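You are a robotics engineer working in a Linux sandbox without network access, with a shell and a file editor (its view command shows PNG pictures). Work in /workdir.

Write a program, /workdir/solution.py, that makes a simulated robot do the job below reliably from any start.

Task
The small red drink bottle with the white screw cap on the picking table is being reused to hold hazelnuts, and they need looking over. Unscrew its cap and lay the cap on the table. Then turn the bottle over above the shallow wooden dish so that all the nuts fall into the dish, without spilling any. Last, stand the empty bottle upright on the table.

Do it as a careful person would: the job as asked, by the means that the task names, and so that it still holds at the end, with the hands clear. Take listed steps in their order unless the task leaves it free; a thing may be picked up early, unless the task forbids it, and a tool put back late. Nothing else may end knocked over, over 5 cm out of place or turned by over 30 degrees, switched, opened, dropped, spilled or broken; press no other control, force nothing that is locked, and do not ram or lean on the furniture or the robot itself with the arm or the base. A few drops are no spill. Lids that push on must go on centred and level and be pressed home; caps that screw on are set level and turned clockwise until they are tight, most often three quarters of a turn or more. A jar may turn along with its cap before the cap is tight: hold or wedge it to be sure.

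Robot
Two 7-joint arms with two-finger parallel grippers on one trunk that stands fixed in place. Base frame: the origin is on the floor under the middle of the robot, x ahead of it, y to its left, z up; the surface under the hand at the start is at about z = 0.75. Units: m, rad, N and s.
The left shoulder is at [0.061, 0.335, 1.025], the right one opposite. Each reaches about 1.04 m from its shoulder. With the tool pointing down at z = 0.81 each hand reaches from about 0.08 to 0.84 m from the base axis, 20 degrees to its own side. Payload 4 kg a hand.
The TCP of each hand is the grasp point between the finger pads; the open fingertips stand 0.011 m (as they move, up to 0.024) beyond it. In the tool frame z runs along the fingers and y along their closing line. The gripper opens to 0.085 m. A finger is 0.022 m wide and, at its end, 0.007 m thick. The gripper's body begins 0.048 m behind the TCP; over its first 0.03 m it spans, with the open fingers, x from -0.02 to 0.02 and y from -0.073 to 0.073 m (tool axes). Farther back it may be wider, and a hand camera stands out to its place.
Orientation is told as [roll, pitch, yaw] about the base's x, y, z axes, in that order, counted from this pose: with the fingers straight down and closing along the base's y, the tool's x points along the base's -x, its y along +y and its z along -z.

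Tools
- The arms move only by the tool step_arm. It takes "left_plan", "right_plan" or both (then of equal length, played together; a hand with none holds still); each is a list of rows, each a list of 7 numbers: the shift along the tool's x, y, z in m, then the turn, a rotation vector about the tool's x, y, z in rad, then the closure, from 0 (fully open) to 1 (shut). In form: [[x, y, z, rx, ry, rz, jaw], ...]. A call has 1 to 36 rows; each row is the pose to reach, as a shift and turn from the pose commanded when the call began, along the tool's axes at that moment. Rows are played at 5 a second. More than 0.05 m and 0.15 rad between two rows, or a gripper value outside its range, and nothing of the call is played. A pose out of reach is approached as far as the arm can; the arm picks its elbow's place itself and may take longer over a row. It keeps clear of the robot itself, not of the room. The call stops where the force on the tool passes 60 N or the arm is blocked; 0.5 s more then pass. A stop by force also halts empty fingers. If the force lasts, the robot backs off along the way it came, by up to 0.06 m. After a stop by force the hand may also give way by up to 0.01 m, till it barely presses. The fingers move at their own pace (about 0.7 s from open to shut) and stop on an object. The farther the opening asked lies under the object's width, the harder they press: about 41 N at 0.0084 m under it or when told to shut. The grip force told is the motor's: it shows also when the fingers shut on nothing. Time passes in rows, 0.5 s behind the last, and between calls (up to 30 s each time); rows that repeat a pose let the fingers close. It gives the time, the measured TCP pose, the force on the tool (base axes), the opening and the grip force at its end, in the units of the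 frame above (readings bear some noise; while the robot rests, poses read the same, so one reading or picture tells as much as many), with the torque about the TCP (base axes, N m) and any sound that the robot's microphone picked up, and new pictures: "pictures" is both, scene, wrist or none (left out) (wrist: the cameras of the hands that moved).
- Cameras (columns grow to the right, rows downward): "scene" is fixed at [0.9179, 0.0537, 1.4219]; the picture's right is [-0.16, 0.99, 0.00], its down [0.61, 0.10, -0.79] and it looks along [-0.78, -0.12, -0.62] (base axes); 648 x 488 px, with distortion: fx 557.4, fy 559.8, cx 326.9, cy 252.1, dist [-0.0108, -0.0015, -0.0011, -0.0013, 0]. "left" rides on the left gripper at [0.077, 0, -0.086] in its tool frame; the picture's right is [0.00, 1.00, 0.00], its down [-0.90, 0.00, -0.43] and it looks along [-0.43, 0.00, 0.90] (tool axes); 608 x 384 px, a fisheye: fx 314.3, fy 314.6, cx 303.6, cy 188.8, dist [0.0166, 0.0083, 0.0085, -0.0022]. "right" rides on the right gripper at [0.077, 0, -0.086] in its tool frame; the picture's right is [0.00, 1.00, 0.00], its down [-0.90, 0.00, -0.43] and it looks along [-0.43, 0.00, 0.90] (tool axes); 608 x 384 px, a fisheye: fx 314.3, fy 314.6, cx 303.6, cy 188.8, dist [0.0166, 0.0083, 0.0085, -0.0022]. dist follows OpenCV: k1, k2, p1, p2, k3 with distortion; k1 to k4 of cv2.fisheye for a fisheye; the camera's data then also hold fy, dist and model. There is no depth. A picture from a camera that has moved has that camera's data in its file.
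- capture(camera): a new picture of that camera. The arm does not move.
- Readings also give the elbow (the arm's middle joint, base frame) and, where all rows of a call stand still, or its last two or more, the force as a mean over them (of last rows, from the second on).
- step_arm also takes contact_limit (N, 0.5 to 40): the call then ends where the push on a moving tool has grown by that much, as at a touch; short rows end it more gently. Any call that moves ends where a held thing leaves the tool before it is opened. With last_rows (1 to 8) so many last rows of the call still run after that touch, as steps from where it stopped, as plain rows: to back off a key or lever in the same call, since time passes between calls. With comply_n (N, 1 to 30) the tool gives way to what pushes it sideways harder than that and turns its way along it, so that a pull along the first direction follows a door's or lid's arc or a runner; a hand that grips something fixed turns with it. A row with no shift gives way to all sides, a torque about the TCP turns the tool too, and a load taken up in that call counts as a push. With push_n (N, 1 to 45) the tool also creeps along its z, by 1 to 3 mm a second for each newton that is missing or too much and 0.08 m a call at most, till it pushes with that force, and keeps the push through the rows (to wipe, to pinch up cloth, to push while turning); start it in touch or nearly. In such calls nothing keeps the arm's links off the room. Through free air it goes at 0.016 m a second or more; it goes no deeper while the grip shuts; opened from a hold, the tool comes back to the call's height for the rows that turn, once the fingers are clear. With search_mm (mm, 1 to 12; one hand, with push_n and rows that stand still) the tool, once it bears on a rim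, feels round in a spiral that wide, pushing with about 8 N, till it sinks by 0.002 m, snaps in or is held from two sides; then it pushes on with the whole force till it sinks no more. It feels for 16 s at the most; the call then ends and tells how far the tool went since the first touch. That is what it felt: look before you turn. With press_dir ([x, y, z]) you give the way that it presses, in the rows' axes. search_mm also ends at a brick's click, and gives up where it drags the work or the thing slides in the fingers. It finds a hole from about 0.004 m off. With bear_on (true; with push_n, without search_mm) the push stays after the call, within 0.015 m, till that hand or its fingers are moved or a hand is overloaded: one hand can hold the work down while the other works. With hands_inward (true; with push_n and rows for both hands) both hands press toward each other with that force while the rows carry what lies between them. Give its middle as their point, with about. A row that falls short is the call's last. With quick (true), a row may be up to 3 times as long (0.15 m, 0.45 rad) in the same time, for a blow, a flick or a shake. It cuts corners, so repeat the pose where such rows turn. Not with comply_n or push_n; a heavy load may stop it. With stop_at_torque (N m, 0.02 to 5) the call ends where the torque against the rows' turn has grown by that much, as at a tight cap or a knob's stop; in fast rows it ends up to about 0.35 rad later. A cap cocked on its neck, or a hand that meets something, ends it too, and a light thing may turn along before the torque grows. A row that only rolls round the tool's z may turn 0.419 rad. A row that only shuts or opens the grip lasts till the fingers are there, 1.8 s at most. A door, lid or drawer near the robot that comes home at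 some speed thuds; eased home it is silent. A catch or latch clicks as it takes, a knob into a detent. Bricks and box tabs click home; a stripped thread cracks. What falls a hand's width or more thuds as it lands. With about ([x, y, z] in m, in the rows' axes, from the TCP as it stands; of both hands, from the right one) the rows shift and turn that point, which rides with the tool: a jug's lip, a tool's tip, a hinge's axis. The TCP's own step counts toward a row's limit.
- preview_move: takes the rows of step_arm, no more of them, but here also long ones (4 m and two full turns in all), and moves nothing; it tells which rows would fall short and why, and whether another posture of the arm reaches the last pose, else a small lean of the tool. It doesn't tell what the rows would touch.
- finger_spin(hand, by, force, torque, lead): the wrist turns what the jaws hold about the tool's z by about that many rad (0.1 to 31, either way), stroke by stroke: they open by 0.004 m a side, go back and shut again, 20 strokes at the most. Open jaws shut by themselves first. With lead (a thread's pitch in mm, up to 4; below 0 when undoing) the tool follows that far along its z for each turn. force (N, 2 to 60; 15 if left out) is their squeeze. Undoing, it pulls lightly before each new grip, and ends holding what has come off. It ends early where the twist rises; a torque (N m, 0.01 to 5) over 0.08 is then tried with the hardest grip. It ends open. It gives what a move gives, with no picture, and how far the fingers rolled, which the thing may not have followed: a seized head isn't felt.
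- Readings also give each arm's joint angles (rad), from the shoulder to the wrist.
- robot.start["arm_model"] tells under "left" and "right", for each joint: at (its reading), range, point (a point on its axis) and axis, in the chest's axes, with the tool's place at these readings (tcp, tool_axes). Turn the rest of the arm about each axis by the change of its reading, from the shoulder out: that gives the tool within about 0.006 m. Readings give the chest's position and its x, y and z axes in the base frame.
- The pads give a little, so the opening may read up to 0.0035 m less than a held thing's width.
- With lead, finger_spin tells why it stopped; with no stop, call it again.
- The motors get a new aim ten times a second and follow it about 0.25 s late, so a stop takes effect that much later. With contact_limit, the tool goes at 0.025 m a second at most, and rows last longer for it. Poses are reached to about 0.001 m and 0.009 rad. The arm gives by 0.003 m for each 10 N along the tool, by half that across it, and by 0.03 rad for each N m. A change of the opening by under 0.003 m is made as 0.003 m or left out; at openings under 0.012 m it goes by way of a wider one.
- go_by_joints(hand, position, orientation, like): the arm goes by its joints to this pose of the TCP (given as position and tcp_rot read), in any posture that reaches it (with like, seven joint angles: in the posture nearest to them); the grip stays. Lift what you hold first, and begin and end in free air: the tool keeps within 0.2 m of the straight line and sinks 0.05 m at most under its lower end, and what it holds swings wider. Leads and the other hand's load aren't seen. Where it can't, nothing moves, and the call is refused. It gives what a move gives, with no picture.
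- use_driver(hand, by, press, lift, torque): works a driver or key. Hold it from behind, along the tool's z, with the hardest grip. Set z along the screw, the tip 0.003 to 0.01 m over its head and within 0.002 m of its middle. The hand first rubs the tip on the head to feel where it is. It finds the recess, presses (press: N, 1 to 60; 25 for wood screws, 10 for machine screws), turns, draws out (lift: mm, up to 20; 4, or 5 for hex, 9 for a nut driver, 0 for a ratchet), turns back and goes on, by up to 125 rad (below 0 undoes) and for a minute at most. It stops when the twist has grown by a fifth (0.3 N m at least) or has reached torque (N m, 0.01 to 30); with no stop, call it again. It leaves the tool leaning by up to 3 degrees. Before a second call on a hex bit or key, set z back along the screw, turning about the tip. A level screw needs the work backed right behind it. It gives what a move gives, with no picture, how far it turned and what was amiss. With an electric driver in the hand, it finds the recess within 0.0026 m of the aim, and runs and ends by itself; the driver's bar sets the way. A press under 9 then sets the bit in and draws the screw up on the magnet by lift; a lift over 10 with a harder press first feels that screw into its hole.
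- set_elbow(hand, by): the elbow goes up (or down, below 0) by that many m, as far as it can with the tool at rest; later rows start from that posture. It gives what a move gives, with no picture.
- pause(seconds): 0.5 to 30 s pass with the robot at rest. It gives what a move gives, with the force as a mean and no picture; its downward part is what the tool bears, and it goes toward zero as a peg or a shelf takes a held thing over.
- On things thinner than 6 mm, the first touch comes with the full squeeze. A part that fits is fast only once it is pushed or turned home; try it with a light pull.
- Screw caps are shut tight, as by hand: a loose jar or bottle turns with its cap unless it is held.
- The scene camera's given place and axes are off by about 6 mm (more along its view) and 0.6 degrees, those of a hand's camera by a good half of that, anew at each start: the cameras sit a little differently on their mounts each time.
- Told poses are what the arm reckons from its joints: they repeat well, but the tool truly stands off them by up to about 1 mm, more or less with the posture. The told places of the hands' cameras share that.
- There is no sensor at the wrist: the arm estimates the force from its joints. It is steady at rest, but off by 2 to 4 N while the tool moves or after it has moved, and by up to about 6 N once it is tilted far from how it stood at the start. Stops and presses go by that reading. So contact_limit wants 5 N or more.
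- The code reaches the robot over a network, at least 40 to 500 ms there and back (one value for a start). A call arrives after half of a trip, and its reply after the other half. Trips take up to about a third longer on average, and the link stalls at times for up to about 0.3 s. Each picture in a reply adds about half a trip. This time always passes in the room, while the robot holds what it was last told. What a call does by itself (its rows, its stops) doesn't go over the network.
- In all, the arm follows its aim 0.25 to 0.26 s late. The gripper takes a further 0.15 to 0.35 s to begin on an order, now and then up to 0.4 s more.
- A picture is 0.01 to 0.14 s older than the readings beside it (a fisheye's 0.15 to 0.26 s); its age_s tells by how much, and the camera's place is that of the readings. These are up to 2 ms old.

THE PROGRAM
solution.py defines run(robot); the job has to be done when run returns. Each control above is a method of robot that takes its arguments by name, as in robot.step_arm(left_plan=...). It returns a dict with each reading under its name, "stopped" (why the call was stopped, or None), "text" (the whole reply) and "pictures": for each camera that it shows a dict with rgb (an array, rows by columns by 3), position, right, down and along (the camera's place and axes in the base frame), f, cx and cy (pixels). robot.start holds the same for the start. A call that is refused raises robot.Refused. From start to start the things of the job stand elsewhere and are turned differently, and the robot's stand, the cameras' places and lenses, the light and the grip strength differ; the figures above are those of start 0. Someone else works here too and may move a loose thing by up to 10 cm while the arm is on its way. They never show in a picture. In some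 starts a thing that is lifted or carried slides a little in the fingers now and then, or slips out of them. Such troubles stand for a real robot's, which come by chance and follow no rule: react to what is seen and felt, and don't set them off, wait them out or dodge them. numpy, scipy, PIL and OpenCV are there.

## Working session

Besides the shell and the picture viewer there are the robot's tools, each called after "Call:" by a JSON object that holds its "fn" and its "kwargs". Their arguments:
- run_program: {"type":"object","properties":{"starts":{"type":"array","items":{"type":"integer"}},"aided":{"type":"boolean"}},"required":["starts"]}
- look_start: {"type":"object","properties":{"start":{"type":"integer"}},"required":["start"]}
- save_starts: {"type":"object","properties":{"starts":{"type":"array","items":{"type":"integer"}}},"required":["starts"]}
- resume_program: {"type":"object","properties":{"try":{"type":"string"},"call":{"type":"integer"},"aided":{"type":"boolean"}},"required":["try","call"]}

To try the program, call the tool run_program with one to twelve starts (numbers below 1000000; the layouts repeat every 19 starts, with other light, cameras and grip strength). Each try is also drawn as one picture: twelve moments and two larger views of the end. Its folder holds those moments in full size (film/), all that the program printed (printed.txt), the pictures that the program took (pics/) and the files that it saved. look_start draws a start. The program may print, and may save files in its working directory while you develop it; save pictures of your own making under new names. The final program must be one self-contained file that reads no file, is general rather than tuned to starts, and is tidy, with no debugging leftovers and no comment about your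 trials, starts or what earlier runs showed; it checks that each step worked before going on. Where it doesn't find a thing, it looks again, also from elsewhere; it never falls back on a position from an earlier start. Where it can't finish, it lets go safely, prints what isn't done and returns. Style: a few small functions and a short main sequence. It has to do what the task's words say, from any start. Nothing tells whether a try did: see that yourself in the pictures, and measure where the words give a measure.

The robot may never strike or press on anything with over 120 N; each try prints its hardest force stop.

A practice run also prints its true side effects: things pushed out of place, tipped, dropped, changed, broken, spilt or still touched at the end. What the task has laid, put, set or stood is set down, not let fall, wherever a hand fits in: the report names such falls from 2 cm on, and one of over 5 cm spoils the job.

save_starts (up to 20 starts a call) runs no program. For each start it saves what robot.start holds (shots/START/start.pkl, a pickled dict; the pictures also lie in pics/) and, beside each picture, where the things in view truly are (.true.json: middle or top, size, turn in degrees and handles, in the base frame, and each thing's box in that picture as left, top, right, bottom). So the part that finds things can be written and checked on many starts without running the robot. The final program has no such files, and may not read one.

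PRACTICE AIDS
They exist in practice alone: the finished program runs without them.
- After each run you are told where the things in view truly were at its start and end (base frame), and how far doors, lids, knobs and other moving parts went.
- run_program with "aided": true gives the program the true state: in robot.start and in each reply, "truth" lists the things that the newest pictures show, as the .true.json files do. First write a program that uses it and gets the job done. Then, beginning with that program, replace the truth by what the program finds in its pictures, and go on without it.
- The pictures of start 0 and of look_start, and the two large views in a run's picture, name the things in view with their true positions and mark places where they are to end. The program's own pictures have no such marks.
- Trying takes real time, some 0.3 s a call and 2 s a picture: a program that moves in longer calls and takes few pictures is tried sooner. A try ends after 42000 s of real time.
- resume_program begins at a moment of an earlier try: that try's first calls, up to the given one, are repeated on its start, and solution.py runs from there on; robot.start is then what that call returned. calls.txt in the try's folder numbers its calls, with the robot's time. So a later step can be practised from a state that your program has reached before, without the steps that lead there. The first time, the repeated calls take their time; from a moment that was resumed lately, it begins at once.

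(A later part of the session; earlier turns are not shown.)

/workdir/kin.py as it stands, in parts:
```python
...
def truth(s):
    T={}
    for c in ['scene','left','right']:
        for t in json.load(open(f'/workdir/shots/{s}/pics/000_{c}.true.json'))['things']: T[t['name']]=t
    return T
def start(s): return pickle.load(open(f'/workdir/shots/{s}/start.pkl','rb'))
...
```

```bash
cd /workdir && cat p3_move.py p4_job.py p5_dev.py; cat kin.py
```

```text
# ---------------------------------------------------------------- moving

class Hand:
    """One arm, moved by poses in the base frame."""

    def __init__(self, robot, name):
        self.robot, self.name, self.jaw = robot, name, 0.0
        self.read(robot.start)

    def read(self, reply):
        self.pos = np.array(reply[self.name + "_position"])
        self.rot = Rotation.from_euler("xyz", reply[self.name + "_tcp_rot"]).as_matrix() @ np.diag([-1, 1, -1])
        self.width = reply[self.name + "_width"]
        return reply["stopped"]

    def look(self):
        return self.robot.capture(camera=self.name)["pictures"][self.name]

    def play(self, poses, **options):
        """Go through the poses; returns why the arm stopped on the way, or None."""
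        for first in range(0, len(poses), 36):
            rows = [[*(pos - self.pos) @ self.rot, *Rotation.from_matrix(self.rot.T @ rot).as_rotvec(), self.jaw]
                    for pos, rot in poses[first:first + 36]]
            stopped = self.read(self.robot.step_arm(**{self.name + "_plan": rows}, **options))
            if stopped:
                return stopped
        return None

    def follow(self, waypoints, step=0.035, swing=0.11, **options):
        """Go in straight lines through (position, rotation) waypoints and check the arrival."""
        poses = [(self.pos, self.rot)]
        for pos, rot in waypoints:
            start, start_rot = poses[-1]
            angle = Rotation.from_matrix(rot @ start_rot.T).as_rotvec()
            count = int(max(np.linalg.norm(pos - start) / step, np.linalg.norm(angle) / swing)) + 1
            poses += [(start + (pos - start) * t, turn(angle * t) @ start_rot) for t in np.arange(1, count + 1) / count]
        stopped = self.play(poses[1:], **options)
        if "contact_limit" not in options and (stopped or np.linalg.norm(poses[-1][0] - self.pos) > 0.01):
            raise Failed(f"the {self.name} hand did not arrive: {stopped or 'out of reach'}")
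        return stopped

    def move(self, pos, rot=None, **options):
        return self.follow([(pos, self.rot if rot is None else rot)], **options)

    def rise(self, height, **options):
        self.move(above(self.pos, max(height, self.pos[2] - TABLE_Z)), **options)

    def grip(self, opening):
        self.jaw = 1 - opening / 0.085
        self.play([(self.pos, self.rot)] * 2)

    def holds(self, width):
        return self.jaw == 1 and abs(self.width - width) < 0.006


def downward(yaw=0.0):
    return turn(yaw * UP) @ np.diag([-1, 1, -1])


def sideways(heading, pitch, roll=0.0):
    """Fingers along the heading and pitched down, with the camera on top until it is rolled."""
    ahead = np.array([np.cos(heading), np.sin(heading), 0])
    return np.column_stack([UP, np.cross(ahead, UP), ahead]) @ turn([0, -pitch, 0]) @ turn([0, 0, -roll])


def heading_to(xy, wrist_reach=0.44):
    """Heading in which the left hand comes to a place with its wrist this far from the shoulder."""
    way, hand = xy[:2] - SHOULDER["left"], 0.305
    far = np.linalg.norm(way)
    corner = np.arccos(np.clip((far ** 2 + hand ** 2 - wrist_reach ** 2) / (2 * far * hand), -0.5, 0.9))
    return np.arctan2(way[1], way[0]) - corner


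def look_at(hand, xy, height=0.38, aside=0.0):
    """A picture of this place from above, leaning over where it is far away."""
    way = xy + [0, aside] - SHOULDER[hand.name]
    eye = above(SHOULDER[hand.name] + unit(way) * np.clip(np.linalg.norm(way), 0.3, 0.5), height)
    along = unit(above(xy) - eye)
    across = unit(np.cross(along, [-1, 0, 0]))
    hand.rise(0.25)
    hand.move(eye, np.column_stack([np.cross(across, along), across, along]))
    return hand.look()


# ---------------------------------------------------------------- the job

GRIP_HEIGHT, GRIP_PITCH = 0.068, np.radians(12)
CAP_GRIP_HEIGHT = 0.158
# Corners of the left gripper's fingers, linkage, camera and wrist, in its tool frame.
GRIPPER = np.vstack([np.stack(np.meshgrid(*np.linspace(low, high, 5).T), -1).reshape(-1, 3) for low, high in [
    ([-0.012, -0.04, -0.03], [0.012, 0.04, 0.022]), ([-0.02, -0.068, -0.09], [0.02, 0.068, -0.03]),
    ([0.055, -0.022, -0.11], [0.1, 0.022, -0.065]), ([-0.065, -0.025, -0.13], [0, 0.025, -0.08]),
    ([0, -0.047, -0.2], [0.085, 0.047, -0.15]), ([-0.04, -0.04, -0.35], [0.04, 0.04, -0.1])]])
APPROACH = [(0.13, 0.14), (0.11, 0.05), (0.09, 0), (0.055, 0), (0, 0)]


class Job:
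    def __init__(self, robot):
        self.robot = robot
        self.left, self.right = Hand(robot, "left"), Hand(robot, "right")
        self.bottle = self.dish = self.cap = self.room = None
        self.foot = self.axis = None

    def search(self, hand, find, what, near=None):
        side = 1 if hand is self.left else -1
        places = [(0.45, 0.15 * side), (0.62, 0.1 * side), (0.3, 0.1 * side), (0.45, 0.3 * side), (0.7, 0.2 * side)]
        for xy in ([] if near is None else [near]) + places:
            found = find(look_at(hand, np.array(xy)))
            if found is not None:
                return found
        raise Failed(f"the {what} was not found")

    def survey(self):
        self.bottle = self.search(self.left, find_bottle, "bottle")
        self.dish = self.search(self.right, find_dish, "dish")
        pics = [self.left.look(), self.right.look(), *(self.robot.start["pictures"][h] for h in SHOULDER)]
        self.room = room_on(np.any([bare_table(pic, self.dish) for pic in pics], axis=0))

    def free_spot(self, wish, allowed, what):
        for margin in (0.09, 0.07, 0.05, 0.035):
            cells = MAP[allowed & (self.room > margin)]
            if len(cells):
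                return cells[distance(cells, wish).argmin()]
        raise Failed(f"no free place for the {what}")

    def clear_of_dish(self, xy):
        return (distance(xy, self.dish) > 0.16) & (distance(xy + [0, 0.09], self.dish) > 0.16)

    def close_on_bottle(self, stages):
        """Come at the bottle in stages, looking after each; False if it is not where it was."""
        left, rot = self.left, sideways(heading_to(self.bottle), GRIP_PITCH)
        for back, lift in stages:
            left.move(above(self.bottle, GRIP_HEIGHT + lift) - back * rot[:, 2], rot, step=0.035 if lift else 0.015)
            seen = find_bottle(left.look(), near=self.bottle)
            self.note("approach", seen)
            if seen is None or distance(seen, self.bottle) > 0.02:
                return False
            self.bottle = seen if back else self.bottle
        left.grip(0)
        self.foot, self.axis = (above(self.bottle) - left.pos) @ left.rot, UP @ left.rot
        return left.holds(BODY_WIDTH)

    def take_bottle(self):
        for _ in range(5):
            if self.close_on_bottle(APPROACH):
                return
            self.let_go_of_bottle()
            self.bottle = self.search(self.left, find_bottle, "bottle", self.bottle)
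        raise Failed("the bottle could not be taken")

    def let_go_of_bottle(self):
        left = self.left
        left.grip(0.085)
        if left.pos[2] < TABLE_Z + 0.1:
            left.move(left.pos - 0.07 * left.rot[:, 2], step=0.015)
        left.rise(0.22)

    def stand_bottle(self, xy):
        """Set the bottle on the table, as upright as the gripper's room over the table allows."""
        left = self.left
        for lean in np.radians(np.arange(0, 13, 2)):
            rot = sideways(heading_to(xy), np.arctan2(-self.axis[2], self.axis[0]) + lean)
            if ((GRIPPER - self.foot) @ rot[2]).min() > 0.004:
                break
        height = max(left.pos[2] - TABLE_Z, GRIP_HEIGHT + 0.055)
        left.follow([(above(left.pos, height), left.rot), (above(xy, 0.055) - rot @ self.foot, rot),
                     (above(xy, 0.025) - rot @ self.foot, rot)], step=0.025)
        self.note("hold", left.look())
        left.move(above(xy, -0.025) - rot @ self.foot, step=0.004, contact_limit=6)
        self.note("down", {})
        left.grip(0.085)
        self.bottle = xy

    def bring_within_reach(self):
        if distance(self.bottle, SHOULDER["right"]) > 0.62:
            allowed = (distance(MAP, SHOULDER["right"]) < 0.6) & self.clear_of_dish(MAP)
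            self.stand_bottle(self.free_spot(self.bottle, allowed, "bottle"))
            if not self.close_on_bottle(APPROACH[-1:]):
                self.take_bottle()

    def unscrew(self):
        right, seen = self.right, []
        right.rise(0.28)
        for yaw in (-np.pi / 2 - 1.5, -np.pi / 2 + 1.5):
            right.follow([(above(self.bottle, 0.23), downward(-np.pi / 2)), (above(self.bottle, 0.23), downward(yaw))])
            seen.append(find_bottle(right.look(), near=self.bottle))
            self.note("cap", seen[-1])
        if any(xy is None for xy in seen):
            raise Failed("the cap was not seen")
        self.bottle = np.mean(seen, axis=0)
        self.note("capmean", self.bottle)
        self.foot = (above(self.bottle) - self.left.pos) @ self.left.rot
        right.move(above(self.bottle, CAP_GRIP_HEIGHT), step=0.015)
        right.grip(0)
        if not right.holds(CAP_WIDTH):
            raise Failed("the cap was not gripped")
        for _ in range(3):
            stopped = right.read(self.robot.finger_spin(hand="right", by=-12, force=40, torque=2, lead=-3))
            if stopped:
                break
        right.move(right.pos + 0.03 * UP, step=0.006)
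        self.note("open", find_bottle(self.left.look(), False, self.bottle))

    def lay_cap(self):
        right = self.right
        hand_line = [self.left.pos - back * self.left.rot[:, 2] for back in (0, 0.1, 0.2, 0.3)]
        allowed = (abs(distance(MAP, SHOULDER["right"]) - 0.45) < 0.17) & (distance(MAP, self.dish) > 0.17)
        allowed &= np.all([distance(MAP, point) > 0.17 for point in hand_line], axis=0)
        self.cap = self.free_spot((self.bottle + self.dish) / 2 - [0.1, 0], allowed, "cap")
        right.follow([(above(self.cap, right.pos[2] - TABLE_Z), downward()), (above(self.cap, 0.04), downward())], step=0.025)
        right.move(above(self.cap, 0.012), step=0.004, contact_limit=6)
        right.grip(0.07)
        right.rise(0.25)

    def pouring_pose(self, roll, lift=0.0):
        """Pose with the bottle rolled this far and its mouth as low over the dish as is safe."""
        wish = np.interp(self.dish[0], [0.3, 0.5], np.radians([-110, -90]))
        heading = np.clip(wish, heading_to(self.dish, 0.58), heading_to(self.dish, 0.40))
        rot = sideways(heading, np.radians(np.interp(roll, [0, 60, 110, 180], [12, 24, 24, 3])), np.radians(roll))
        pos = above(self.dish) - 0.012 * rot @ self.axis * [1, 1, 0] - rot @ (self.foot + MOUTH_HEIGHT * self.axis)
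        outline = LABEL + BREAST + COLLAR + [(0.018, MOUTH_HEIGHT), (0.027, 0.035), (0.027, 0.06)]
        points = pos + np.vstack([rings(outline, self.foot, self.axis), GRIPPER]) @ rot.T
        floor = np.interp(distance(points, self.dish), [0.04, 0.075, 0.095, 0.11], [0.02, DISH_HEIGHT, DISH_HEIGHT, 0.012])
        return pos + ((TABLE_Z + floor - points[:, 2]).max() + 0.01 + lift) * UP, rot

    def watch_dish(self):
        pic = look_at(self.right, self.dish, 0.36, aside=-0.1)
        dish = find_dish(pic)
        self.note("dish", dish)
        self.dish = self.search(self.right, find_dish, "dish", self.dish) if dish is None else dish
        return pic

    def measure_hold(self, pic):
        """How the bottle now lies in the left hand: it can slide and pivot between the pads."""
        left = self.left

        def hold(values):
            axis = turn([0, values[2] / 0.08, 0]) @ self.axis
            return self.foot + [values[0], 0, values[1]] + GRIP_HEIGHT * (self.axis - axis), axis

        def pose(values):
            foot, axis = hold(values)
            return left.pos + left.rot @ foot, left.rot @ axis

        values, red, _ = fit_bottle(pic, pose, [0, 0, 0], False, True)
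        self.foot, self.axis = hold(values)
        self.note("hold", pic)

    def show_bottle(self):
        """Hold the tilted bottle beside the dish, under the right camera."""
        pos, rot = self.pouring_pose(55)
        self.left.follow([(pos - 0.07 * rot[:, 2] * [1, 1, 0], rot)], step=0.025)
        pic = self.right.look()
        self.measure_hold(pic)
        self.note("dish", find_dish(pic))
        return pic

    def pour(self):
        left = self.left
        self.watch_dish()
        left.move(left.pos + 0.06 * UP, step=0.02)
        before = self.show_bottle()
        for _ in range(6):
            left.follow([self.pouring_pose(roll) for roll in [*range(55, 100, 6), *range(100, 181, 4)]], step=0.025)
            self.note("over", left.look(), self.right.look())
            left.follow([self.pouring_pose(180, lift) for lift in (0.02, 0.005, 0.025)]
                        + [self.pouring_pose(roll, 0.02) for roll in range(175, 54, -6)], step=0.025, swing=0.13)
            after = self.show_bottle()
            changed = dish_changed(before, after, self.dish)
            self.note("changed", dish_changed.score)
            if not changed:
                return
            before = after

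    def stand_empty_bottle(self):
        self.stand_bottle(self.bottle)
        self.let_go_of_bottle()
        self.note("final", find_bottle(self.left.look(), False, self.bottle))
        look_at(self.right, self.dish, 0.2)
        self.right.rise(0.35)

    def note(self, *a):
        pass


def run(robot):
    job = Job(robot)
    try:
        job.survey()
        job.take_bottle()
        job.bring_within_reach()
        job.unscrew()
        job.lay_cap()
        job.pour()
        job.stand_empty_bottle()
    except Failed as why:
        print("Not done:", why)


# ---- development wrapper
np.set_printoptions(precision=2, suppress=True, linewidth=170)
_run = run
LOG = []
def log(*a):
    LOG.append(' '.join(map(str, a))); open('log.txt', 'w').write('\n'.join(LOG) + '\n')
class Spy:
    def __init__(s, r):
        s.r = r; s.start = r.start; s.Refused = r.Refused; s.T = {}; s.n = 0; s.low = 9; s.see(r.start)
    def see(s, rep):
        for t in rep.get('truth', []):
            o = s.T.get(t['name'])
            if o and t['name'] == 'walnut dish' and distance(o['centre'], t['centre']) > 0.002: log('## dish moved', o['centre'], t['centre'], 'call', s.n)
            s.T[t['name']] = t
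        if 'left_position' in rep:
            s.last = rep; s.low = min(s.low, rep['left_elbow'][2])
    def __getattr__(s, k):
        def f(**kw):
            rep = getattr(s.r, k)(**kw); s.n += 1; s.see(rep)
            ex = [l for l in rep['text'].split('\n') if not l.startswith(('left', 'right', 'chest', 'time', 'taken', 'stops so', 'hardest', 'fingers rolled', 'strokes', 'stopped: it has come off')) and 'as much as was asked' not in l]
            if ex and k != 'capture': log('## call', s.n, k, ex, rep.get('left_width'), rep.get('right_width'))
            if k != 'capture': log('   .', s.n, k, rep['time'], 'L', np.array(rep['left_position']) * 100, rep['left_width'], rep['left_ft_force'], 'R', np.array(rep['right_position']) * 100, rep['right_width'], rep['right_ft_force'])
            return rep
        return f
def run(robot):
    global SPY
    SPY = spy = Spy(robot); ch = []
    def note(self, tag, v=None, *a):
        b = spy.T.get('smoothie bottle')
        if tag == 'changed': ch.append(round(float(v), 2)); return
        if tag == 'down': log(' down', spy.n, 'foot mm', round(1000 * ((self.left.pos + self.left.rot @ self.foot)[2] - TABLE_Z))); return
            h = self.left; est = np.round(1000 * (self.foot + GRIP_HEIGHT * self.axis)), round(np.degrees(np.arctan2(-self.axis[2], self.axis[0])))
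            if b is None: log(' ', tag, spy.n, 'est', *est); return
            c = (np.array(b['centre']) - h.pos) @ h.rot
            log(' ', tag, spy.n, 'est', *est, 'err mm', np.round(1000 * (c - self.foot - 0.074 * self.axis)), 'tilt', b['tilt'], round(np.degrees(np.arccos((h.rot @ self.axis)[2]))), 'q', np.round(spy.last['left_joint angles'], 1))
            return
        t = spy.T.get('walnut dish' if tag == 'dish' else 'lid' if tag.startswith('cap') else 'smoothie bottle', {'centre': [0, 0, 0]})['centre']
        log(' ', tag, spy.n, None if v is None else np.round(1000 * (v - t[:2]), 1), np.array(find_dish.score if tag == 'dish' else find_bottle.score), t if tag == 'approach' else '')
    Job.note = note
    sv = Job.survey
    def survey(self):
        sv(self); cv2.imwrite('room.png', np.clip(self.room * 1500, 0, 255).astype(np.uint8))
    Job.survey = survey
    _run(spy)
    print('elbow', spy.low, 'changed', ch, *[l[:170] for l in LOG if l.startswith('##')][:4])
import pickle,json,numpy as np
from scipy.spatial.transform import Rotation as Rot
np.set_printoptions(precision=3,suppress=True,linewidth=160)
def truth(s):
    T={}
    for c in ['scene','left','right']:
        for t in json.load(open(f'/workdir/shots/{s}/pics/000_{c}.true.json'))['things']: T[t['name']]=t
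    return T
def start(s): return pickle.load(open(f'/workdir/shots/{s}/start.pkl','rb'))
class Arm:
    def __init__(s,st,h):
        m=st['arm_model'][h]; c=np.array(st['chest position'])
        s.q0=np.array(m['at']); s.P=np.array(m['point'])+c; s.A=np.array(m['axis']); s.A/=np.linalg.norm(s.A,axis=1)[:,None]
        s.tcp=np.array(m['tcp'])+c; s.R=np.array(m['tool_axes']).T; s.lim=np.array(m['range'])
    def fk(s,q):
        R=np.eye(3);t=np.zeros(3);P=[];A=[]
        Rs=Rot.from_rotvec(s.A*(q-s.q0)[:,None]).as_matrix()
        for i in range(7):
            P.append(R@s.P[i]+t);A.append(R@s.A[i])
            t=t+R@(s.P[i]-Rs[i]@s.P[i]);R=R@Rs[i]
        return R@s.tcp+t,R@s.R,np.array(P),np.array(A)
    def ik(s,p,R,q,n=60,null=0.1):
        q=q.copy();mid=s.lim.mean(1);half=(s.lim[:,1]-s.lim[:,0])/2
        for i in range(n):
            pp,RR,P,A=s.fk(q)
            e=np.r_[p-pp,0.3*Rot.from_matrix(R@RR.T).as_rotvec()]
            J=np.vstack([np.cross(A,pp-P).T,0.3*A.T])
            Ji=J.T@np.linalg.inv(J@J.T+1e-4*np.eye(6))
            g=-((q-mid)/half)**5*null*(i<n-8)
            dq=Ji@e+(np.eye(7)-Ji@J)@g
            q=np.clip(q+dq*min(1,0.3/(abs(dq).max()+1e-9)),s.lim[:,0],s.lim[:,1])
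        return q,np.linalg.norm(e)
    def margin(s,q): return np.minimum(q-s.lim[:,0],s.lim[:,1]-q)
def side(h,tilt=0):
    z=np.array([np.cos(h),np.sin(h),0]);x=np.array([0,0,1.]);y=np.cross(z,x)
    return np.c_[x,y,z]@Rot.from_rotvec([0,-tilt,0]).as_matrix()
if __name__=='__main__':
    st=start(0);a=Arm(st,'left')
    print(side(0,0.5))
    for s in [0,2,4,5,9,12,14,15]:
        b=np.array(truth(s)['smoothie bottle']['centre']);b[2]=0.81
        print(s,b)
        for h in range(-140,-10,15):
            q,e=a.ik(b,side(np.radians(h)),np.array([-0.3,0.9,0,1.8,-1,1.2,0.]),n=150)
            print('   ',h,q,round(e,4),round(a.margin(q).min(),2),'elbow',a.fk(q)[2][3],'wr',a.fk(q)[2][5])
```

```bash
cd /workdir && cat > t4.py <<'E'
from kin import *
np.set_printoptions(precision=2,suppress=True,linewidth=200)
for s in range(0,38):
    st=start(s);T=truth(s)
    print(s,np.array(st['left_joint angles']),np.array(st['right_joint angles']),np.array(st['left_position']),np.array(st['right_position']),'b',np.array(T['smoothie bottle']['centre'][:2]),'d',np.array(T['walnut dish']['centre'][:2]))
print(np.array(start(0)['arm_model']['left']['range']).T)
print(np.array(start(0)['arm_model']['right']['range']).T)
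print(list(truth(0)))
E
python3 t4.py; ls runs; cat runs/010_start1/calls.txt | head -80
```

```text
0 [ 0.11  0.34 -0.56  1.32  0.18  1.52  2.49] [-0.15  0.26 -0.73  1.33  0.17  1.61  2.58] [0.44 0.12 1.1 ] [ 0.42 -0.18  1.14] b [0.55 0.02] d [ 0.3  -0.01]
1 [-0.27  0.47 -0.84  1.37  0.35  1.45  2.58] [-0.16  0.31 -0.79  1.52  0.23  1.4   2.5 ] [0.5  0.22 1.06] [ 0.43 -0.17  1.06] b [0.56 0.14] d [ 0.45 -0.06]
2 [ 0.63  0.54 -0.13  0.76  0.07  1.84  2.42] [ 0.47  0.27  1.06  1.39 -0.23  1.62 -2.57] [0.46 0.   1.16] [ 0.44 -0.45  1.13] b [ 0.4  -0.07] d [ 0.32 -0.25]
3 [-0.18  0.32 -0.5   1.42  0.15  1.44  2.82] [ 0.56  0.17 -0.11  1.38  0.02  1.59  2.47] [0.48 0.25 1.07] [ 0.36 -0.1   1.14] b [0.55 0.1 ] d [ 0.36 -0.04]
4 [ 0.52  0.69 -0.15  0.78  0.1   1.68  2.52] [ 0.53  0.42  1.19  1.34 -0.39  1.63 -2.54] [0.54 0.01 1.07] [ 0.48 -0.42  1.11] b [ 0.3  -0.06] d [ 0.44 -0.28]
5 [-0.09  0.17 -0.52  1.35  0.08  1.64  2.72] [-0.17  0.25 -0.74  1.32  0.17  1.64  2.6 ] [0.41 0.21 1.15] [ 0.42 -0.19  1.15] b [0.39 0.25] d [ 0.34 -0.21]
6 [ 0.12  0.34 -0.54  1.31  0.17  1.54  2.5 ] [-0.79  0.56 -1.43  1.54  0.56  1.52  2.5 ] [0.44 0.13 1.11] [ 0.45 -0.3   1.06] b [0.35 0.1 ] d [ 0.54 -0.33]
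7 [ 0.24  0.36 -0.44  1.29  0.15  1.52  2.48] [-0.73  0.57 -1.41  1.5   0.56  1.54  2.47] [0.45 0.1  1.1 ] [ 0.46 -0.29  1.07] b [0.5 0.1] d [ 0.53 -0.31]
8 [-0.87  0.49 -1.73  1.52  0.49  1.69  2.32] [ 0.23  0.36 -0.44  1.35  0.15  1.46  2.48] [0.38 0.25 1.13] [ 0.45 -0.11  1.08] b [0.5  0.21] d [ 0.47 -0.16]
9 [ 0.55  0.17 -0.13  1.35  0.02  1.63  2.46] [-0.73  0.46 -1.55  1.53  0.46  1.59  2.33] [0.36 0.1  1.15] [ 0.4  -0.23  1.11] b [0.25 0.07] d [ 0.41 -0.27]
10 [ 0.56  0.46 -0.14  0.89  0.07  1.79  2.47] [ 2.01 -0.55  1.38  1.5   0.54  1.73  2.58] [0.46 0.04 1.16] [ 0.42 -0.35  1.13] b [0.32 0.07] d [ 0.47 -0.3 ]
11 [ 0.54  0.7  -0.13  0.8   0.09  1.64  2.51] [ 1.98 -0.54  1.36  1.51  0.53  1.73  2.59] [0.54 0.   1.06] [ 0.41 -0.35  1.13] b [ 0.53 -0.05] d [ 0.32 -0.24]
12 [-0.73  0.49 -1.31  1.48  0.47  1.53  2.57] [ 0.3   0.38 -0.38  1.3   0.14  1.49  2.48] [0.46 0.29 1.08] [ 0.45 -0.09  1.08] b [0.3  0.19] d [0.58 0.04]
13 [-0.16  0.22 -0.67  1.48  0.14  1.48  2.63] [-0.3   0.31 -0.94  1.47  0.25  1.49  2.51] [0.42 0.19 1.1 ] [ 0.42 -0.18  1.1 ] b [0.58 0.21] d [ 0.58 -0.05]
14 [ 0.    0.27 -0.59  1.29  0.15  1.61  2.57] [-0.45  0.31 -1.08  1.54  0.27  1.45  2.51] [0.43 0.16 1.14] [ 0.41 -0.2   1.08] b [0.65 0.1 ] d [ 0.74 -0.07]
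15 [-0.06  0.06 -0.32  1.57  0.02  1.51  2.88] [ 0.58  0.17 -0.09  1.37  0.02  1.61  2.47] [0.39 0.25 1.12] [ 0.36 -0.1   1.14] b [0.62 0.29] d [ 0.51 -0.27]
16 [-0.44  0.28 -0.71  1.45  0.18  1.48  2.87] [ 0.61  0.28 -0.15  1.5   0.04  1.37  2.37] [0.46 0.29 1.09] [ 0.37 -0.05  1.06] b [0.46 0.22] d [ 0.36 -0.  ]
17 [-0.38  0.39 -0.83  1.45  0.29  1.42  2.69] [ 0.19  0.09 -0.43  1.42  0.04  1.65  2.53] [0.48 0.25 1.06] [ 0.35 -0.14  1.16] b [0.42 0.19] d [ 0.44 -0.2 ]
18 [-0.21  0.34 -0.91  1.4   0.27  1.53  2.46] [-0.36  0.33 -1.05  1.44  0.29  1.53  2.46] [0.43 0.16 1.1 ] [ 0.42 -0.18  1.1 ] b [0.41 0.09] d [ 0.45 -0.17]
19 [-0.05  0.25 -0.58  1.49  0.14  1.44  2.6 ] [-0.17  0.28 -0.77  1.47  0.19  1.47  2.55] [0.42 0.18 1.08] [ 0.43 -0.17  1.09] b [0.55 0.02] d [ 0.3  -0.01]
20 [-0.41  0.36 -1.1   1.55  0.33  1.43  2.43] [ 0.1   0.38 -0.61  1.43  0.22  1.4   2.44] [0.42 0.19 1.07] [ 0.45 -0.11  1.05] b [0.56 0.14] d [ 0.45 -0.06]
21 [ 0.63  0.46 -0.01  0.92  0.    1.76  2.5 ] [ 2.03 -0.55  1.39  1.51  0.55  1.72  2.56] [0.46 0.03 1.15] [ 0.42 -0.34  1.13] b [ 0.4  -0.07] d [ 0.32 -0.25]
22 [-0.17  0.35 -0.85  1.51  0.27  1.4   2.45] [-0.41  0.32 -1.07  1.49  0.28  1.49  2.49] [0.43 0.16 1.06] [ 0.42 -0.19  1.09] b [0.55 0.1 ] d [ 0.36 -0.04]
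23 [ 0.61  0.46 -0.03  0.9   0.01  1.79  2.51] [ 1.15  0.29  1.68  1.54 -0.29  1.63 -2.62] [0.46 0.04 1.16] [ 0.4  -0.37  1.13] b [ 0.3  -0.06] d [ 0.44 -0.28]
24 [ 0.12  0.23 -0.39  1.36  0.09  1.56  2.64] [ 0.21  0.34 -0.46  1.2   0.15  1.63  2.51] [0.43 0.17 1.12] [ 0.44 -0.12  1.13] b [0.39 0.25] d [ 0.34 -0.21]
25 [ 0.24  0.35 -0.42  1.28  0.14  1.54  2.5 ] [-0.81  0.56 -1.51  1.44  0.56  1.65  2.51] [0.45 0.11 1.1 ] [ 0.45 -0.31  1.11] b [0.35 0.1 ] d [ 0.54 -0.33]
26 [ 0.3   0.38 -0.37  1.27  0.13  1.52  2.48] [-0.82  0.47 -1.64  1.56  0.47  1.61  2.33] [0.45 0.09 1.09] [ 0.39 -0.24  1.11] b [0.5 0.1] d [ 0.53 -0.31]
27 [-0.17  0.23 -0.72  1.29  0.15  1.67  2.62] [ 0.21  0.36 -0.46  1.36  0.15  1.46  2.49] [0.42 0.19 1.16] [ 0.45 -0.11  1.08] b [0.5  0.21] d [ 0.47 -0.16]
28 [ 0.31  0.61 -0.4   0.97  0.23  1.6   2.5 ] [-0.75  0.3  -1.36  1.52  0.29  1.55  2.54] [0.54 0.07 1.07] [ 0.4  -0.23  1.12] b [0.25 0.07] d [ 0.41 -0.27]
29 [ 0.33  0.6  -0.33  0.98  0.18  1.59  2.53] [ 0.58  0.4   1.15  1.35 -0.36  1.61 -2.63] [0.54 0.07 1.07] [ 0.48 -0.39  1.11] b [0.32 0.07] d [ 0.47 -0.3 ]
30 [ 0.28  0.38 -0.4   1.31  0.15  1.48  2.47] [ 0.82  0.38  1.44  1.5  -0.38  1.58 -2.54] [0.45 0.09 1.08] [ 0.44 -0.39  1.1 ] b [ 0.53 -0.05] d [ 0.32 -0.24]
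31 [ 0.01  0.1  -0.31  1.45  0.03  1.6   2.82] [ 0.58  0.17 -0.09  1.35  0.01  1.63  2.48] [0.4  0.23 1.14] [ 0.36 -0.1   1.15] b [0.3  0.19] d [0.58 0.04]
32 [-0.74  0.43 -1.57  1.4   0.43  1.72  2.38] [ 0.3   0.35 -0.35  1.21  0.12  1.6   2.51] [0.4  0.23 1.15] [ 0.45 -0.1   1.12] b [0.58 0.21] d [ 0.58 -0.05]
33 [-0.2   0.23 -0.72  1.43  0.15  1.54  2.62] [-0.55  0.28 -1.17  1.43  0.26  1.6   2.54] [0.42 0.19 1.12] [ 0.41 -0.21  1.13] b [0.65 0.1 ] d [ 0.74 -0.07]
34 [-0.12  0.24 -0.66  1.42  0.15  1.53  2.61] [ 0.09  0.34 -0.57  1.39  0.18  1.46  2.48] [0.42 0.18 1.11] [ 0.44 -0.13  1.08] b [0.62 0.29] d [ 0.51 -0.27]
35 [ 2.4  -0.76  1.45  1.54  0.76  1.68  2.25] [ 0.26  0.35 -0.39  1.24  0.13  1.57  2.51] [0.47 0.27 1.06] [ 0.45 -0.11  1.11] b [0.46 0.22] d [ 0.36 -0.  ]
36 [-0.13  0.22 -0.66  1.31  0.13  1.66  2.63] [ 0.27  0.36 -0.4   1.2   0.14  1.61  2.5 ] [0.42 0.19 1.16] [ 0.45 -0.1   1.12] b [0.42 0.19] d [ 0.44 -0.2 ]
37 [-0.07  0.24 -0.59  1.48  0.13  1.46  2.62] [-0.24  0.48 -0.83  1.35  0.35  1.46  2.57] [0.42 0.18 1.09] [ 0.5  -0.21  1.06] b [0.41 0.09] d [ 0.45 -0.17]
[[-3.05 -2.2  -3.05  0.03 -3.05 -2.04 -3.05]
 [ 3.05  2.2   3.05  2.53  3.05  2.04  3.05]]
[[-3.05 -2.2  -3.05  0.03 -3.05 -2.04 -3.05]
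 [ 3.05  2.2   3.05  2.53  3.05  2.04  3.05]]
['smoothie bottle', 'picking table', 'walnut dish', 'lid', 'cafe order carton right flap']
002_start18
003_start18
004_start18
005_start18
006_start18
009_start0
009_start15
010_start1
010_start14
010_start15
010_start2
010_start4
010_start9
011_start2
1 0.8 s step_arm
2 2.2 s step_arm
3 2.4 s capture
4 3.4 s step_arm
5 4.6 s step_arm
6 4.7 s capture
7 5.0 s capture
8 5.2 s capture
9 10.0 s step_arm
10 10.2 s capture
11 11.5 s step_arm
12 11.6 s capture
13 13.2 s step_arm
14 13.3 s capture
15 14.7 s step_arm
16 14.8 s capture
17 16.4 s step_arm
18 16.6 s capture
19 18.6 s step_arm
20 21.2 s step_arm
21 21.3 s capture
22 23.7 s step_arm
23 25.1 s step_arm
24 26.0 s step_arm
25 26.1 s capture
26 28.6 s step_arm
27 29.4 s step_arm
28 36.0 s step_arm
29 36.1 s capture
30 42.5 s step_arm
31 42.7 s capture
32 44.5 s step_arm
33 46.8 s step_arm
34 85.0 s finger_spin
35 86.8 s step_arm
36 87.0 s capture
37 91.9 s step_arm
38 93.8 s step_arm
39 95.4 s step_arm
40 97.4 s step_arm
41 98.3 s step_arm
42 99.9 s step_arm
43 100.0 s capture
44 101.5 s step_arm
45 104.1 s step_arm
46 104.2 s capture
47 111.7 s step_arm
48 111.8 s capture
49 112.0 s capture
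50 117.5 s step_arm
51 119.0 s step_arm
52 119.1 s capture
53 126.2 s step_arm
54 126.4 s capture
55 126.5 s capture
56 132.1 s step_arm
57 133.4 s step_arm
58 133.5 s capture
59 140.7 s step_arm
60 140.8 s capture
61 141.1 s capture
62 146.6 s step_arm
63 147.8 s step_arm
64 147.9 s capture
65 151.6 s step_arm
66 151.8 s capture
67 154.1 s step_arm
68 155.8 s step_arm
69 156.8 s step_arm
70 158.4 s step_arm
71 160.0 s step_arm
72 160.2 s capture
73 161.2 s step_arm
74 163.3 s step_arm
75 163.4 s capture
76 165.2 s step_arm
```

```bash
cd /workdir && cat p[1-3]_*.py > solution.py && cat >> solution.py <<'E'
np.set_printoptions(precision=2, suppress=True, linewidth=170)
def run(robot):
    for name, y, like in (("left", 0.22, [-0.1, 0.2, -0.55, 1.35, 0.1, 1.6, 2.7]), ("right", -0.2, [-0.15, 0.26, -0.73, 1.33, 0.17, 1.61, 2.58])):
        try:
            r = robot.go_by_joints(hand=name, position=[0.42, y, 1.13], orientation=[0, 0, 0], like=like)
            print(name, r["time"], np.array(r[name + "_joint angles"]), r["stopped"], np.array(r[name + "_elbow"]))
        except robot.Refused as e:
            print(name, "refused", e)
E
```

```text
(no output)
```

Call:
{"fn": "run_program", "kwargs": {"starts": [2,10,23,35,8]}}

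```text
start 2: the program ran to its end; ended at 19 s after 2 calls; force stops 0; side effects: none; picture: runs/012_start2/film.png
truly, at the start (base frame, m): smoothie bottle middle [0.399, -0.067, 0.824], turned -102.0 degrees; picking table top [0.4, -0.14, 0.75], turned 90.0 degrees; walnut dish middle [0.315, -0.249, 0.765], turned 23.0 degrees; cafe order carton right flap middle [0.4, -0.439, 0.862], turned to 250.1 degrees (shut 0.0, open 190.0); lid middle [0.399, -0.067, 0.894], turned -103.0 degrees; cafe order carton front flap middle [0.551, -0.63, 0.867], turned to 250.1 degrees (shut 0.0, open 190.0); cafe order carton middle [0.4, -0.63, 0.835], turned 90.0 degrees; cafe order carton rear flap middle [0.249, -0.63, 0.867], turned to 250.1 degrees (shut 0.0, open 190.0); biscuit sleeve middle [0.414, -0.695, 0.78], turned 91.0 degrees; biscuit sleeve middle [0.478, -0.695, 0.78], turned 90.0 degrees; biscuit sleeve middle [0.35, -0.695, 0.78], turned 92.0 degrees
truly, at the end (base frame, m): smoothie bottle middle [0.399, -0.067, 0.824], turned -102.0 degrees; picking table top [0.4, -0.14, 0.75], turned 90.0 degrees; walnut dish middle [0.315, -0.249, 0.765], turned 23.0 degrees; lid middle [0.399, -0.067, 0.894], turned -103.0 degrees; cafe order carton right flap middle [0.4, -0.439, 0.862], turned to 250.1 degrees (shut 0.0, open 190.0)
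truly, parts that move: cafe order carton right flap turns from 0 (shut) to 190 (open) degrees: 250.1 at the start, 250.1 to 250.1 on the way, 250.1 at the end; cafe order carton front flap turns from 0 (shut) to 190 (open) degrees: 250.1 at the start, 250.1 to 250.1 on the way, 250.1 at the end; cafe order carton rear flap turns from 0 (shut) to 190 (open) degrees: 250.1 at the start, 250.1 to 250.1 on the way, 250.1 at the end
left 2.8 [-0.14  0.18 -0.53  1.42  0.09  1.57  2.75] None [0.13 0.35 1.44]
right 18.8 [-0.18  0.22 -0.68  1.39  0.13  1.58  2.65] None [ 0.15 -0.35  1.44]

start 10: the program ran to its end; ended at 10 s after 2 calls; force stops 0; side effects: none; picture: runs/012_start10/film.png
truly, at the start (base frame, m): smoothie bottle middle [0.315, 0.071, 0.824], turned 109.0 degrees; picking table top [0.4, -0.19, 0.75], turned 90.0 degrees; walnut dish middle [0.472, -0.298, 0.765], turned -143.0 degrees; lid middle [0.315, 0.071, 0.894], turned 109.0 degrees; cafe order carton right flap middle [0.4, -0.488, 0.862], turned to 250.1 degrees (shut 0.0, open 190.0); cafe order carton front flap middle [0.552, -0.68, 0.867], turned to 250.1 degrees (shut 0.0, open 190.0)
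truly, at the end (base frame, m): smoothie bottle middle [0.315, 0.071, 0.824], turned 109.0 degrees; picking table top [0.4, -0.19, 0.75], turned 90.0 degrees; walnut dish middle [0.472, -0.298, 0.765], turned -143.0 degrees; lid middle [0.315, 0.071, 0.894], turned 109.0 degrees; cafe order carton right flap middle [0.4, -0.488, 0.862], turned to 250.1 degrees (shut 0.0, open 190.0)
truly, parts that move: cafe order carton right flap turns from 0 (shut) to 190 (open) degrees: 250.1 at the start, 250.1 to 250.1 on the way, 250.1 at the end; cafe order carton front flap turns from 0 (shut) to 190 (open) degrees: 250.1 at the start, 250.1 to 250.1 on the way, 250.1 at the end
left 2.8 [-0.13  0.18 -0.53  1.41  0.09  1.57  2.75] None [0.13 0.35 1.44]
right 9.4 [-0.18  0.22 -0.68  1.39  0.14  1.58  2.65] None [ 0.15 -0.35  1.44]

start 23: the program ran to its end; ended at 19 s after 2 calls; force stops 0; side effects: none; picture: runs/012_start23/film.png
truly, at the start (base frame, m): smoothie bottle middle [0.305, -0.061, 0.824], turned 164.0 degrees; picking table top [0.4, -0.19, 0.75], turned 90.0 degrees; walnut dish middle [0.437, -0.275, 0.765], turned 168.0 degrees; cafe order carton right flap middle [0.4, -0.489, 0.862], turned to 250.1 degrees (shut 0.0, open 190.0); lid middle [0.305, -0.061, 0.894], turned 164.0 degrees; cafe order carton front flap middle [0.551, -0.68, 0.867], turned to 250.1 degrees (shut 0.0, open 190.0); cafe order carton rear flap middle [0.249, -0.68, 0.867], turned to 250.1 degrees (shut 0.0, open 190.0); cafe order carton middle [0.4, -0.68, 0.835], turned 90.0 degrees
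truly, at the end (base frame, m): smoothie bottle middle [0.305, -0.061, 0.824], turned 164.0 degrees; picking table top [0.4, -0.19, 0.75], turned 90.0 degrees; walnut dish middle [0.437, -0.275, 0.765], turned 168.0 degrees; lid middle [0.305, -0.061, 0.894], turned 164.0 degrees; cafe order carton right flap middle [0.4, -0.489, 0.862], turned to 250.1 degrees (shut 0.0, open 190.0); platform lift release valve middle [0.697, 0.38, 0.89], turned to 0.0 degrees (shut 0.0, open 90.0)
truly, parts that move: cafe order carton right flap turns from 0 (shut) to 190 (open) degrees: 250.1 at the start, 250.1 to 250.1 on the way, 250.1 at the end; cafe order carton front flap turns from 0 (shut) to 190 (open) degrees: 250.1 at the start, 250.1 to 250.1 on the way, 250.1 at the end; cafe order carton rear flap turns from 0 (shut) to 190 (open) degrees: 250.1 at the start, 250.1 to 250.1 on the way, 250.1 at the end; platform lift release valve turns from 0 (shut) to 90 (open) degrees: 0 at the start, 0 to 0 on the way, 0 at the end
left 2.7 [-0.13  0.18 -0.53  1.41  0.09  1.57  2.76] None [0.13 0.35 1.44]
right 18.6 [-0.2   0.23 -0.7   1.39  0.14  1.58  2.65] None [ 0.15 -0.35  1.44]

start 35: the program ran to its end; ended at 10 s after 2 calls; force stops 0; side effects: none; picture: runs/012_start35/film.png
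truly, at the start (base frame, m): smoothie bottle middle [0.459, 0.223, 0.824], turned 35.0 degrees; picking table top [0.45, -0.14, 0.75], turned 90.0 degrees; walnut dish middle [0.365, -0.004, 0.765], turned 71.0 degrees; lid middle [0.459, 0.223, 0.894], turned 35.0 degrees; cafe order carton right flap middle [0.45, -0.439, 0.862], turned to 250.1 degrees (shut 0.0, open 190.0)
truly, at the end (base frame, m): smoothie bottle middle [0.459, 0.223, 0.824], turned 35.0 degrees; picking table top [0.45, -0.14, 0.75], turned 90.0 degrees; walnut dish middle [0.365, -0.004, 0.765], turned 71.0 degrees; lid middle [0.459, 0.223, 0.894], turned 35.0 degrees; cafe order carton right flap middle [0.45, -0.439, 0.862], turned to 250.1 degrees (shut 0.0, open 190.0)
truly, parts that move: cafe order carton right flap turns from 0 (shut) to 190 (open) degrees: 250.1 at the start, 250.1 to 250.1 on the way, 250.1 at the end
left 7.2 [-0.13  0.18 -0.53  1.42  0.09  1.57  2.75] None [0.13 0.35 1.44]
right 9.4 [-0.21  0.23 -0.72  1.39  0.15  1.58  2.65] None [ 0.15 -0.35  1.44]

start 8: the program ran to its end; ended at 6 s after 2 calls; force stops 0; side effects: none; picture: runs/012_start8/film.png
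truly, at the start (base frame, m): smoothie bottle middle [0.499, 0.209, 0.824], turned 172.0 degrees; picking table top [0.45, -0.09, 0.75], turned 90.0 degrees; walnut dish middle [0.467, -0.159, 0.765], turned -150.0 degrees; lid middle [0.499, 0.209, 0.894], turned 172.0 degrees; cafe order carton right flap middle [0.45, -0.389, 0.862], turned to 250.1 degrees (shut 0.0, open 190.0)
truly, at the end (base frame, m): smoothie bottle middle [0.499, 0.209, 0.824], turned 172.0 degrees; picking table top [0.45, -0.09, 0.75], turned 90.0 degrees; walnut dish middle [0.467, -0.159, 0.765], turned -150.0 degrees; lid middle [0.499, 0.209, 0.894], turned 172.0 degrees; cafe order carton right flap middle [0.45, -0.389, 0.862], turned to 250.1 degrees (shut 0.0, open 190.0)
truly, parts that move: cafe order carton right flap turns from 0 (shut) to 190 (open) degrees: 250.1 at the start, 250.1 to 250.1 on the way, 250.1 at the end
left 3.8 [-0.16  0.19 -0.57  1.41  0.1   1.57  2.74] None [0.13 0.35 1.44]
right 5.7 [-0.21  0.23 -0.72  1.39  0.15  1.58  2.64] None [ 0.15 -0.35  1.44]
```

```bash
cd /workdir; grep -v '^   \.' runs/010_start1/log.txt | cut -c1-200; echo; grep -v '^   \.' runs/010_start14/log.txt | cut -c1-200; ls runs/010_start14 runs/010_start14/pics | head -40
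```

```text
  approach 10 [0.4 0.9] [0.96 0.99] [0.558, 0.138, 0.824]
  approach 12 [-0.7  2.7] [0.97 0.97] [0.558, 0.138, 0.824]
  approach 14 [-2.2  2.6] [0.96 0.94] [0.558, 0.138, 0.824]
  approach 16 [-1.1  2.7] [0.98 0.98] [0.558, 0.138, 0.824]
  approach 18 [-1.1  2.5] [0.97 0.95] [0.558, 0.138, 0.824]
  hold 21 est [-1.  1.  1.] 12 err mm [ 0. -0.  3.] tilt 0 0 q [-0.7  1.3 -0.7  1.8 -0.7  0.9  2.6]
 down 22 foot mm 0
  approach 25 [-2.   1.5] [0.95 0.92] [0.446, 0.111, 0.824]
  cap 29 [3.6 2.1] [0.96 0.99] 
  cap 31 [-2.2 -0.4] [0.94 0.99] 
  capmean 31 [0.7 0.9] [0.94 0.99] 
  open 36 [-2.1 -2.6] [0.93 0.  ] 
  dish 43 [-1.  1.] [0.94 0.18] 
  hold 46 est [ 3. -0.  4.] 13 err mm [-3.  0.  0.] tilt 53 53 q [-0.5  1.1 -0.8  2.2 -1.3  0.5  2. ]
  dish 46 [-1.  1.] [0.82 0.17] 
  over 49 est [ 3. -0.  4.] 13 err mm [-1. -0.  0.] tilt 164 164 q [-0.5  1.9 -1.5  1.8 -2.4 -0.4  1.2]
  hold 52 est [ 4. -0.  3.] 13 err mm [-2.  1.  1.] tilt 53 53 q [-0.5  1.2 -0.8  2.2 -1.3  0.5  2. ]
  dish 52 [ 1. -1.] [0.84 0.17] 
  over 55 est [ 4. -0.  3.] 13 err mm [-2.  0.  0.] tilt 165 164 q [-0.5  1.9 -1.5  1.8 -2.6 -0.3  1.4]
  hold 58 est [ 2. -0.  4.] 13 err mm [-2. -0.  1.] tilt 53 53 q [-0.5  1.2 -0.8  2.2 -1.2  0.4  2. ]
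  dish 58 [-1.  1.] [0.83 0.17] 
  over 61 est [ 2. -0.  4.] 13 err mm [-1. -0. -0.] tilt 165 164 q [-0.5  1.9 -1.5  1.8 -2.6 -0.3  1.4]
  hold 64 est [ 2. -0.  3.] 13 err mm [-1.  0.  0.] tilt 53 53 q [-0.5  1.2 -0.8  2.2 -1.2  0.4  2. ]
  dish 64 [ 1. -1.] [0.83 0.16] 
  hold 66 est [ 2. -0.  3.] 13 err mm [-1.  1.  0.] tilt 1 0 q [-0.7  1.3 -0.8  1.8 -0.6  0.8  2.4]
 down 67 foot mm 1
  final 72 [-0.4  0.4] [0.93 0.  ] 

  approach 10 [-1.1 -3.4] [0.94 0.98] [0.645, 0.096, 0.824]
  approach 12 [-3.6  2.2] [0.94 0.98] [0.645, 0.096, 0.824]
  approach 14 [-1.4 -1.9] [0.93 0.55] [0.645, 0.096, 0.824]
  approach 16 [-1.2 -1.2] [0.92 0.42] [0.645, 0.096, 0.824]
  approach 18 [ 1.2 -5.8] [0.89 0.13] [0.645, 0.096, 0.824]
  hold 21 est [1. 1. 0.] 12 err mm [ 0. -1.  0.] tilt 0 0 q [-0.6  1.5 -1.1  1.8 -0.9  0.3  2.6]
 down 22 foot mm 0
  approach 25 [-1.6 -7.1] [0.93 0.26] [0.552, 0.008, 0.824]
  cap 29 [ 2.6 -3.4] [0.95 1.  ] 
  cap 31 [-2.8  3.6] [0.94 1.  ] 
  capmean 31 [-0.1  0.1] [0.94 1.  ] 
  open 36 [-0.4 -7.4] [0.9 0. ] 
  dish 43 [-4.  5.] [0.73 0.17] 
  hold 46 est [-3.  0. -5.] 11 err mm [ 2. -1.  6.] tilt 53 53 q [-0.4  1.4 -1.1  1.7 -1.4  0.1  1.9]
  dish 46 [-4.  3.] [0.51 0.17] 
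  over 49 est [-3.  0. -5.] 11 err mm [ 2. -1.  6.] tilt 165 166 q [-0.2  1.5 -0.9  1.2 -1.4  0.6 -0.5]
  hold 52 est [-3.  0. -5.] 12 err mm [ 2. -0.  5.] tilt 53 54 q [-0.3  1.2 -0.8  1.6 -1.6  0.4  1.9]
  dish 52 [-2.  3.] [0.5  0.24] 
  over 55 est [-3.  0. -5.] 12 err mm [ 2. -1.  5.] tilt 165 165 q [-0.2  1.5 -0.9  1.2 -1.4  0.6 -0.5]
  hold 58 est [-3.  0. -5.] 12 err mm [ 2. -1.  5.] tilt 53 53 q [-0.3  1.3 -0.9  1.7 -1.6  0.3  1.9]
  dish 58 [-2.  3.] [0.51 0.24] 
  over 61 est [-3.  0. -5.] 12 err mm [ 9. -1.  6.] tilt 167 165 q [-0.2  1.5 -0.9  1.2 -1.4  0.6 -0.5]
  hold 64 est [14.  0. -3.] 5 err mm [1. 1. 5.] tilt 55 56 q [-0.4  1.4 -1.1  1.6 -1.2  0.1  1.7]
  dish 64 [-2.  1.] [0.49 0.18] 
  over 67 est [14.  0. -3.] 5 err mm [ 1. -0.  6.] tilt 171 171 q [-0.2  2.1 -2.   1.2 -1.9 -0.5  0.9]
  hold 70 est [9. 0. 4.] -1 err mm [ 2. -0.  5.] tilt 58 59 q [-0.5  1.5 -1.2  1.7 -1.3 -0.   1.9]
  dish 70 [-2.  3.] [0.51 0.21] 
  over 73 est [9. 0. 4.] -1 err mm [ 2. -1.  5.] tilt 177 178 q [-0.3  2.1 -2.   1.3 -1.9 -0.5  1. ]
  hold 76 est [7. 0. 4.] -1 err mm [3. 0. 6.] tilt 58 58 q [-0.5  1.5 -1.3  1.7 -1.5 -0.1  2.1]
  dish 76 [-2.  3.] [0.57 0.2 ] 
  over 79 est [7. 0. 4.] -1 err mm [ 8. -0.  7.] tilt 178 178 q [-0.3  2.1 -2.   1.3 -2.  -0.5  1. ]
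  hold 82 est [14.  0.  4.] -2 err mm [ 2. -0.  7.] tilt 58 59 q [-0.5  1.6 -1.3  1.7 -1.5 -0.2  2.2]
  dish 82 [-2.  3.] [0.55 0.21] 
runs/010_start14:
calls.txt
film
film.png
log.txt
pics
printed.txt
room.png
solution.py

runs/010_start14/pics:
000_left.json
000_left.png
000_right.json
000_right.png
000_scene.json
000_scene.png
003_left.json
003_left.png
007_right.json
007_right.png
008_left.json
008_left.png
009_right.json
009_right.png
012_left.json
012_left.png
014_left.json
014_left.png
016_left.json
016_left.png
019_left.json
019_left.png
021_left.json
021_left.png
026_left.json
026_left.png
031_left.json
031_left.png
037_right.json
```

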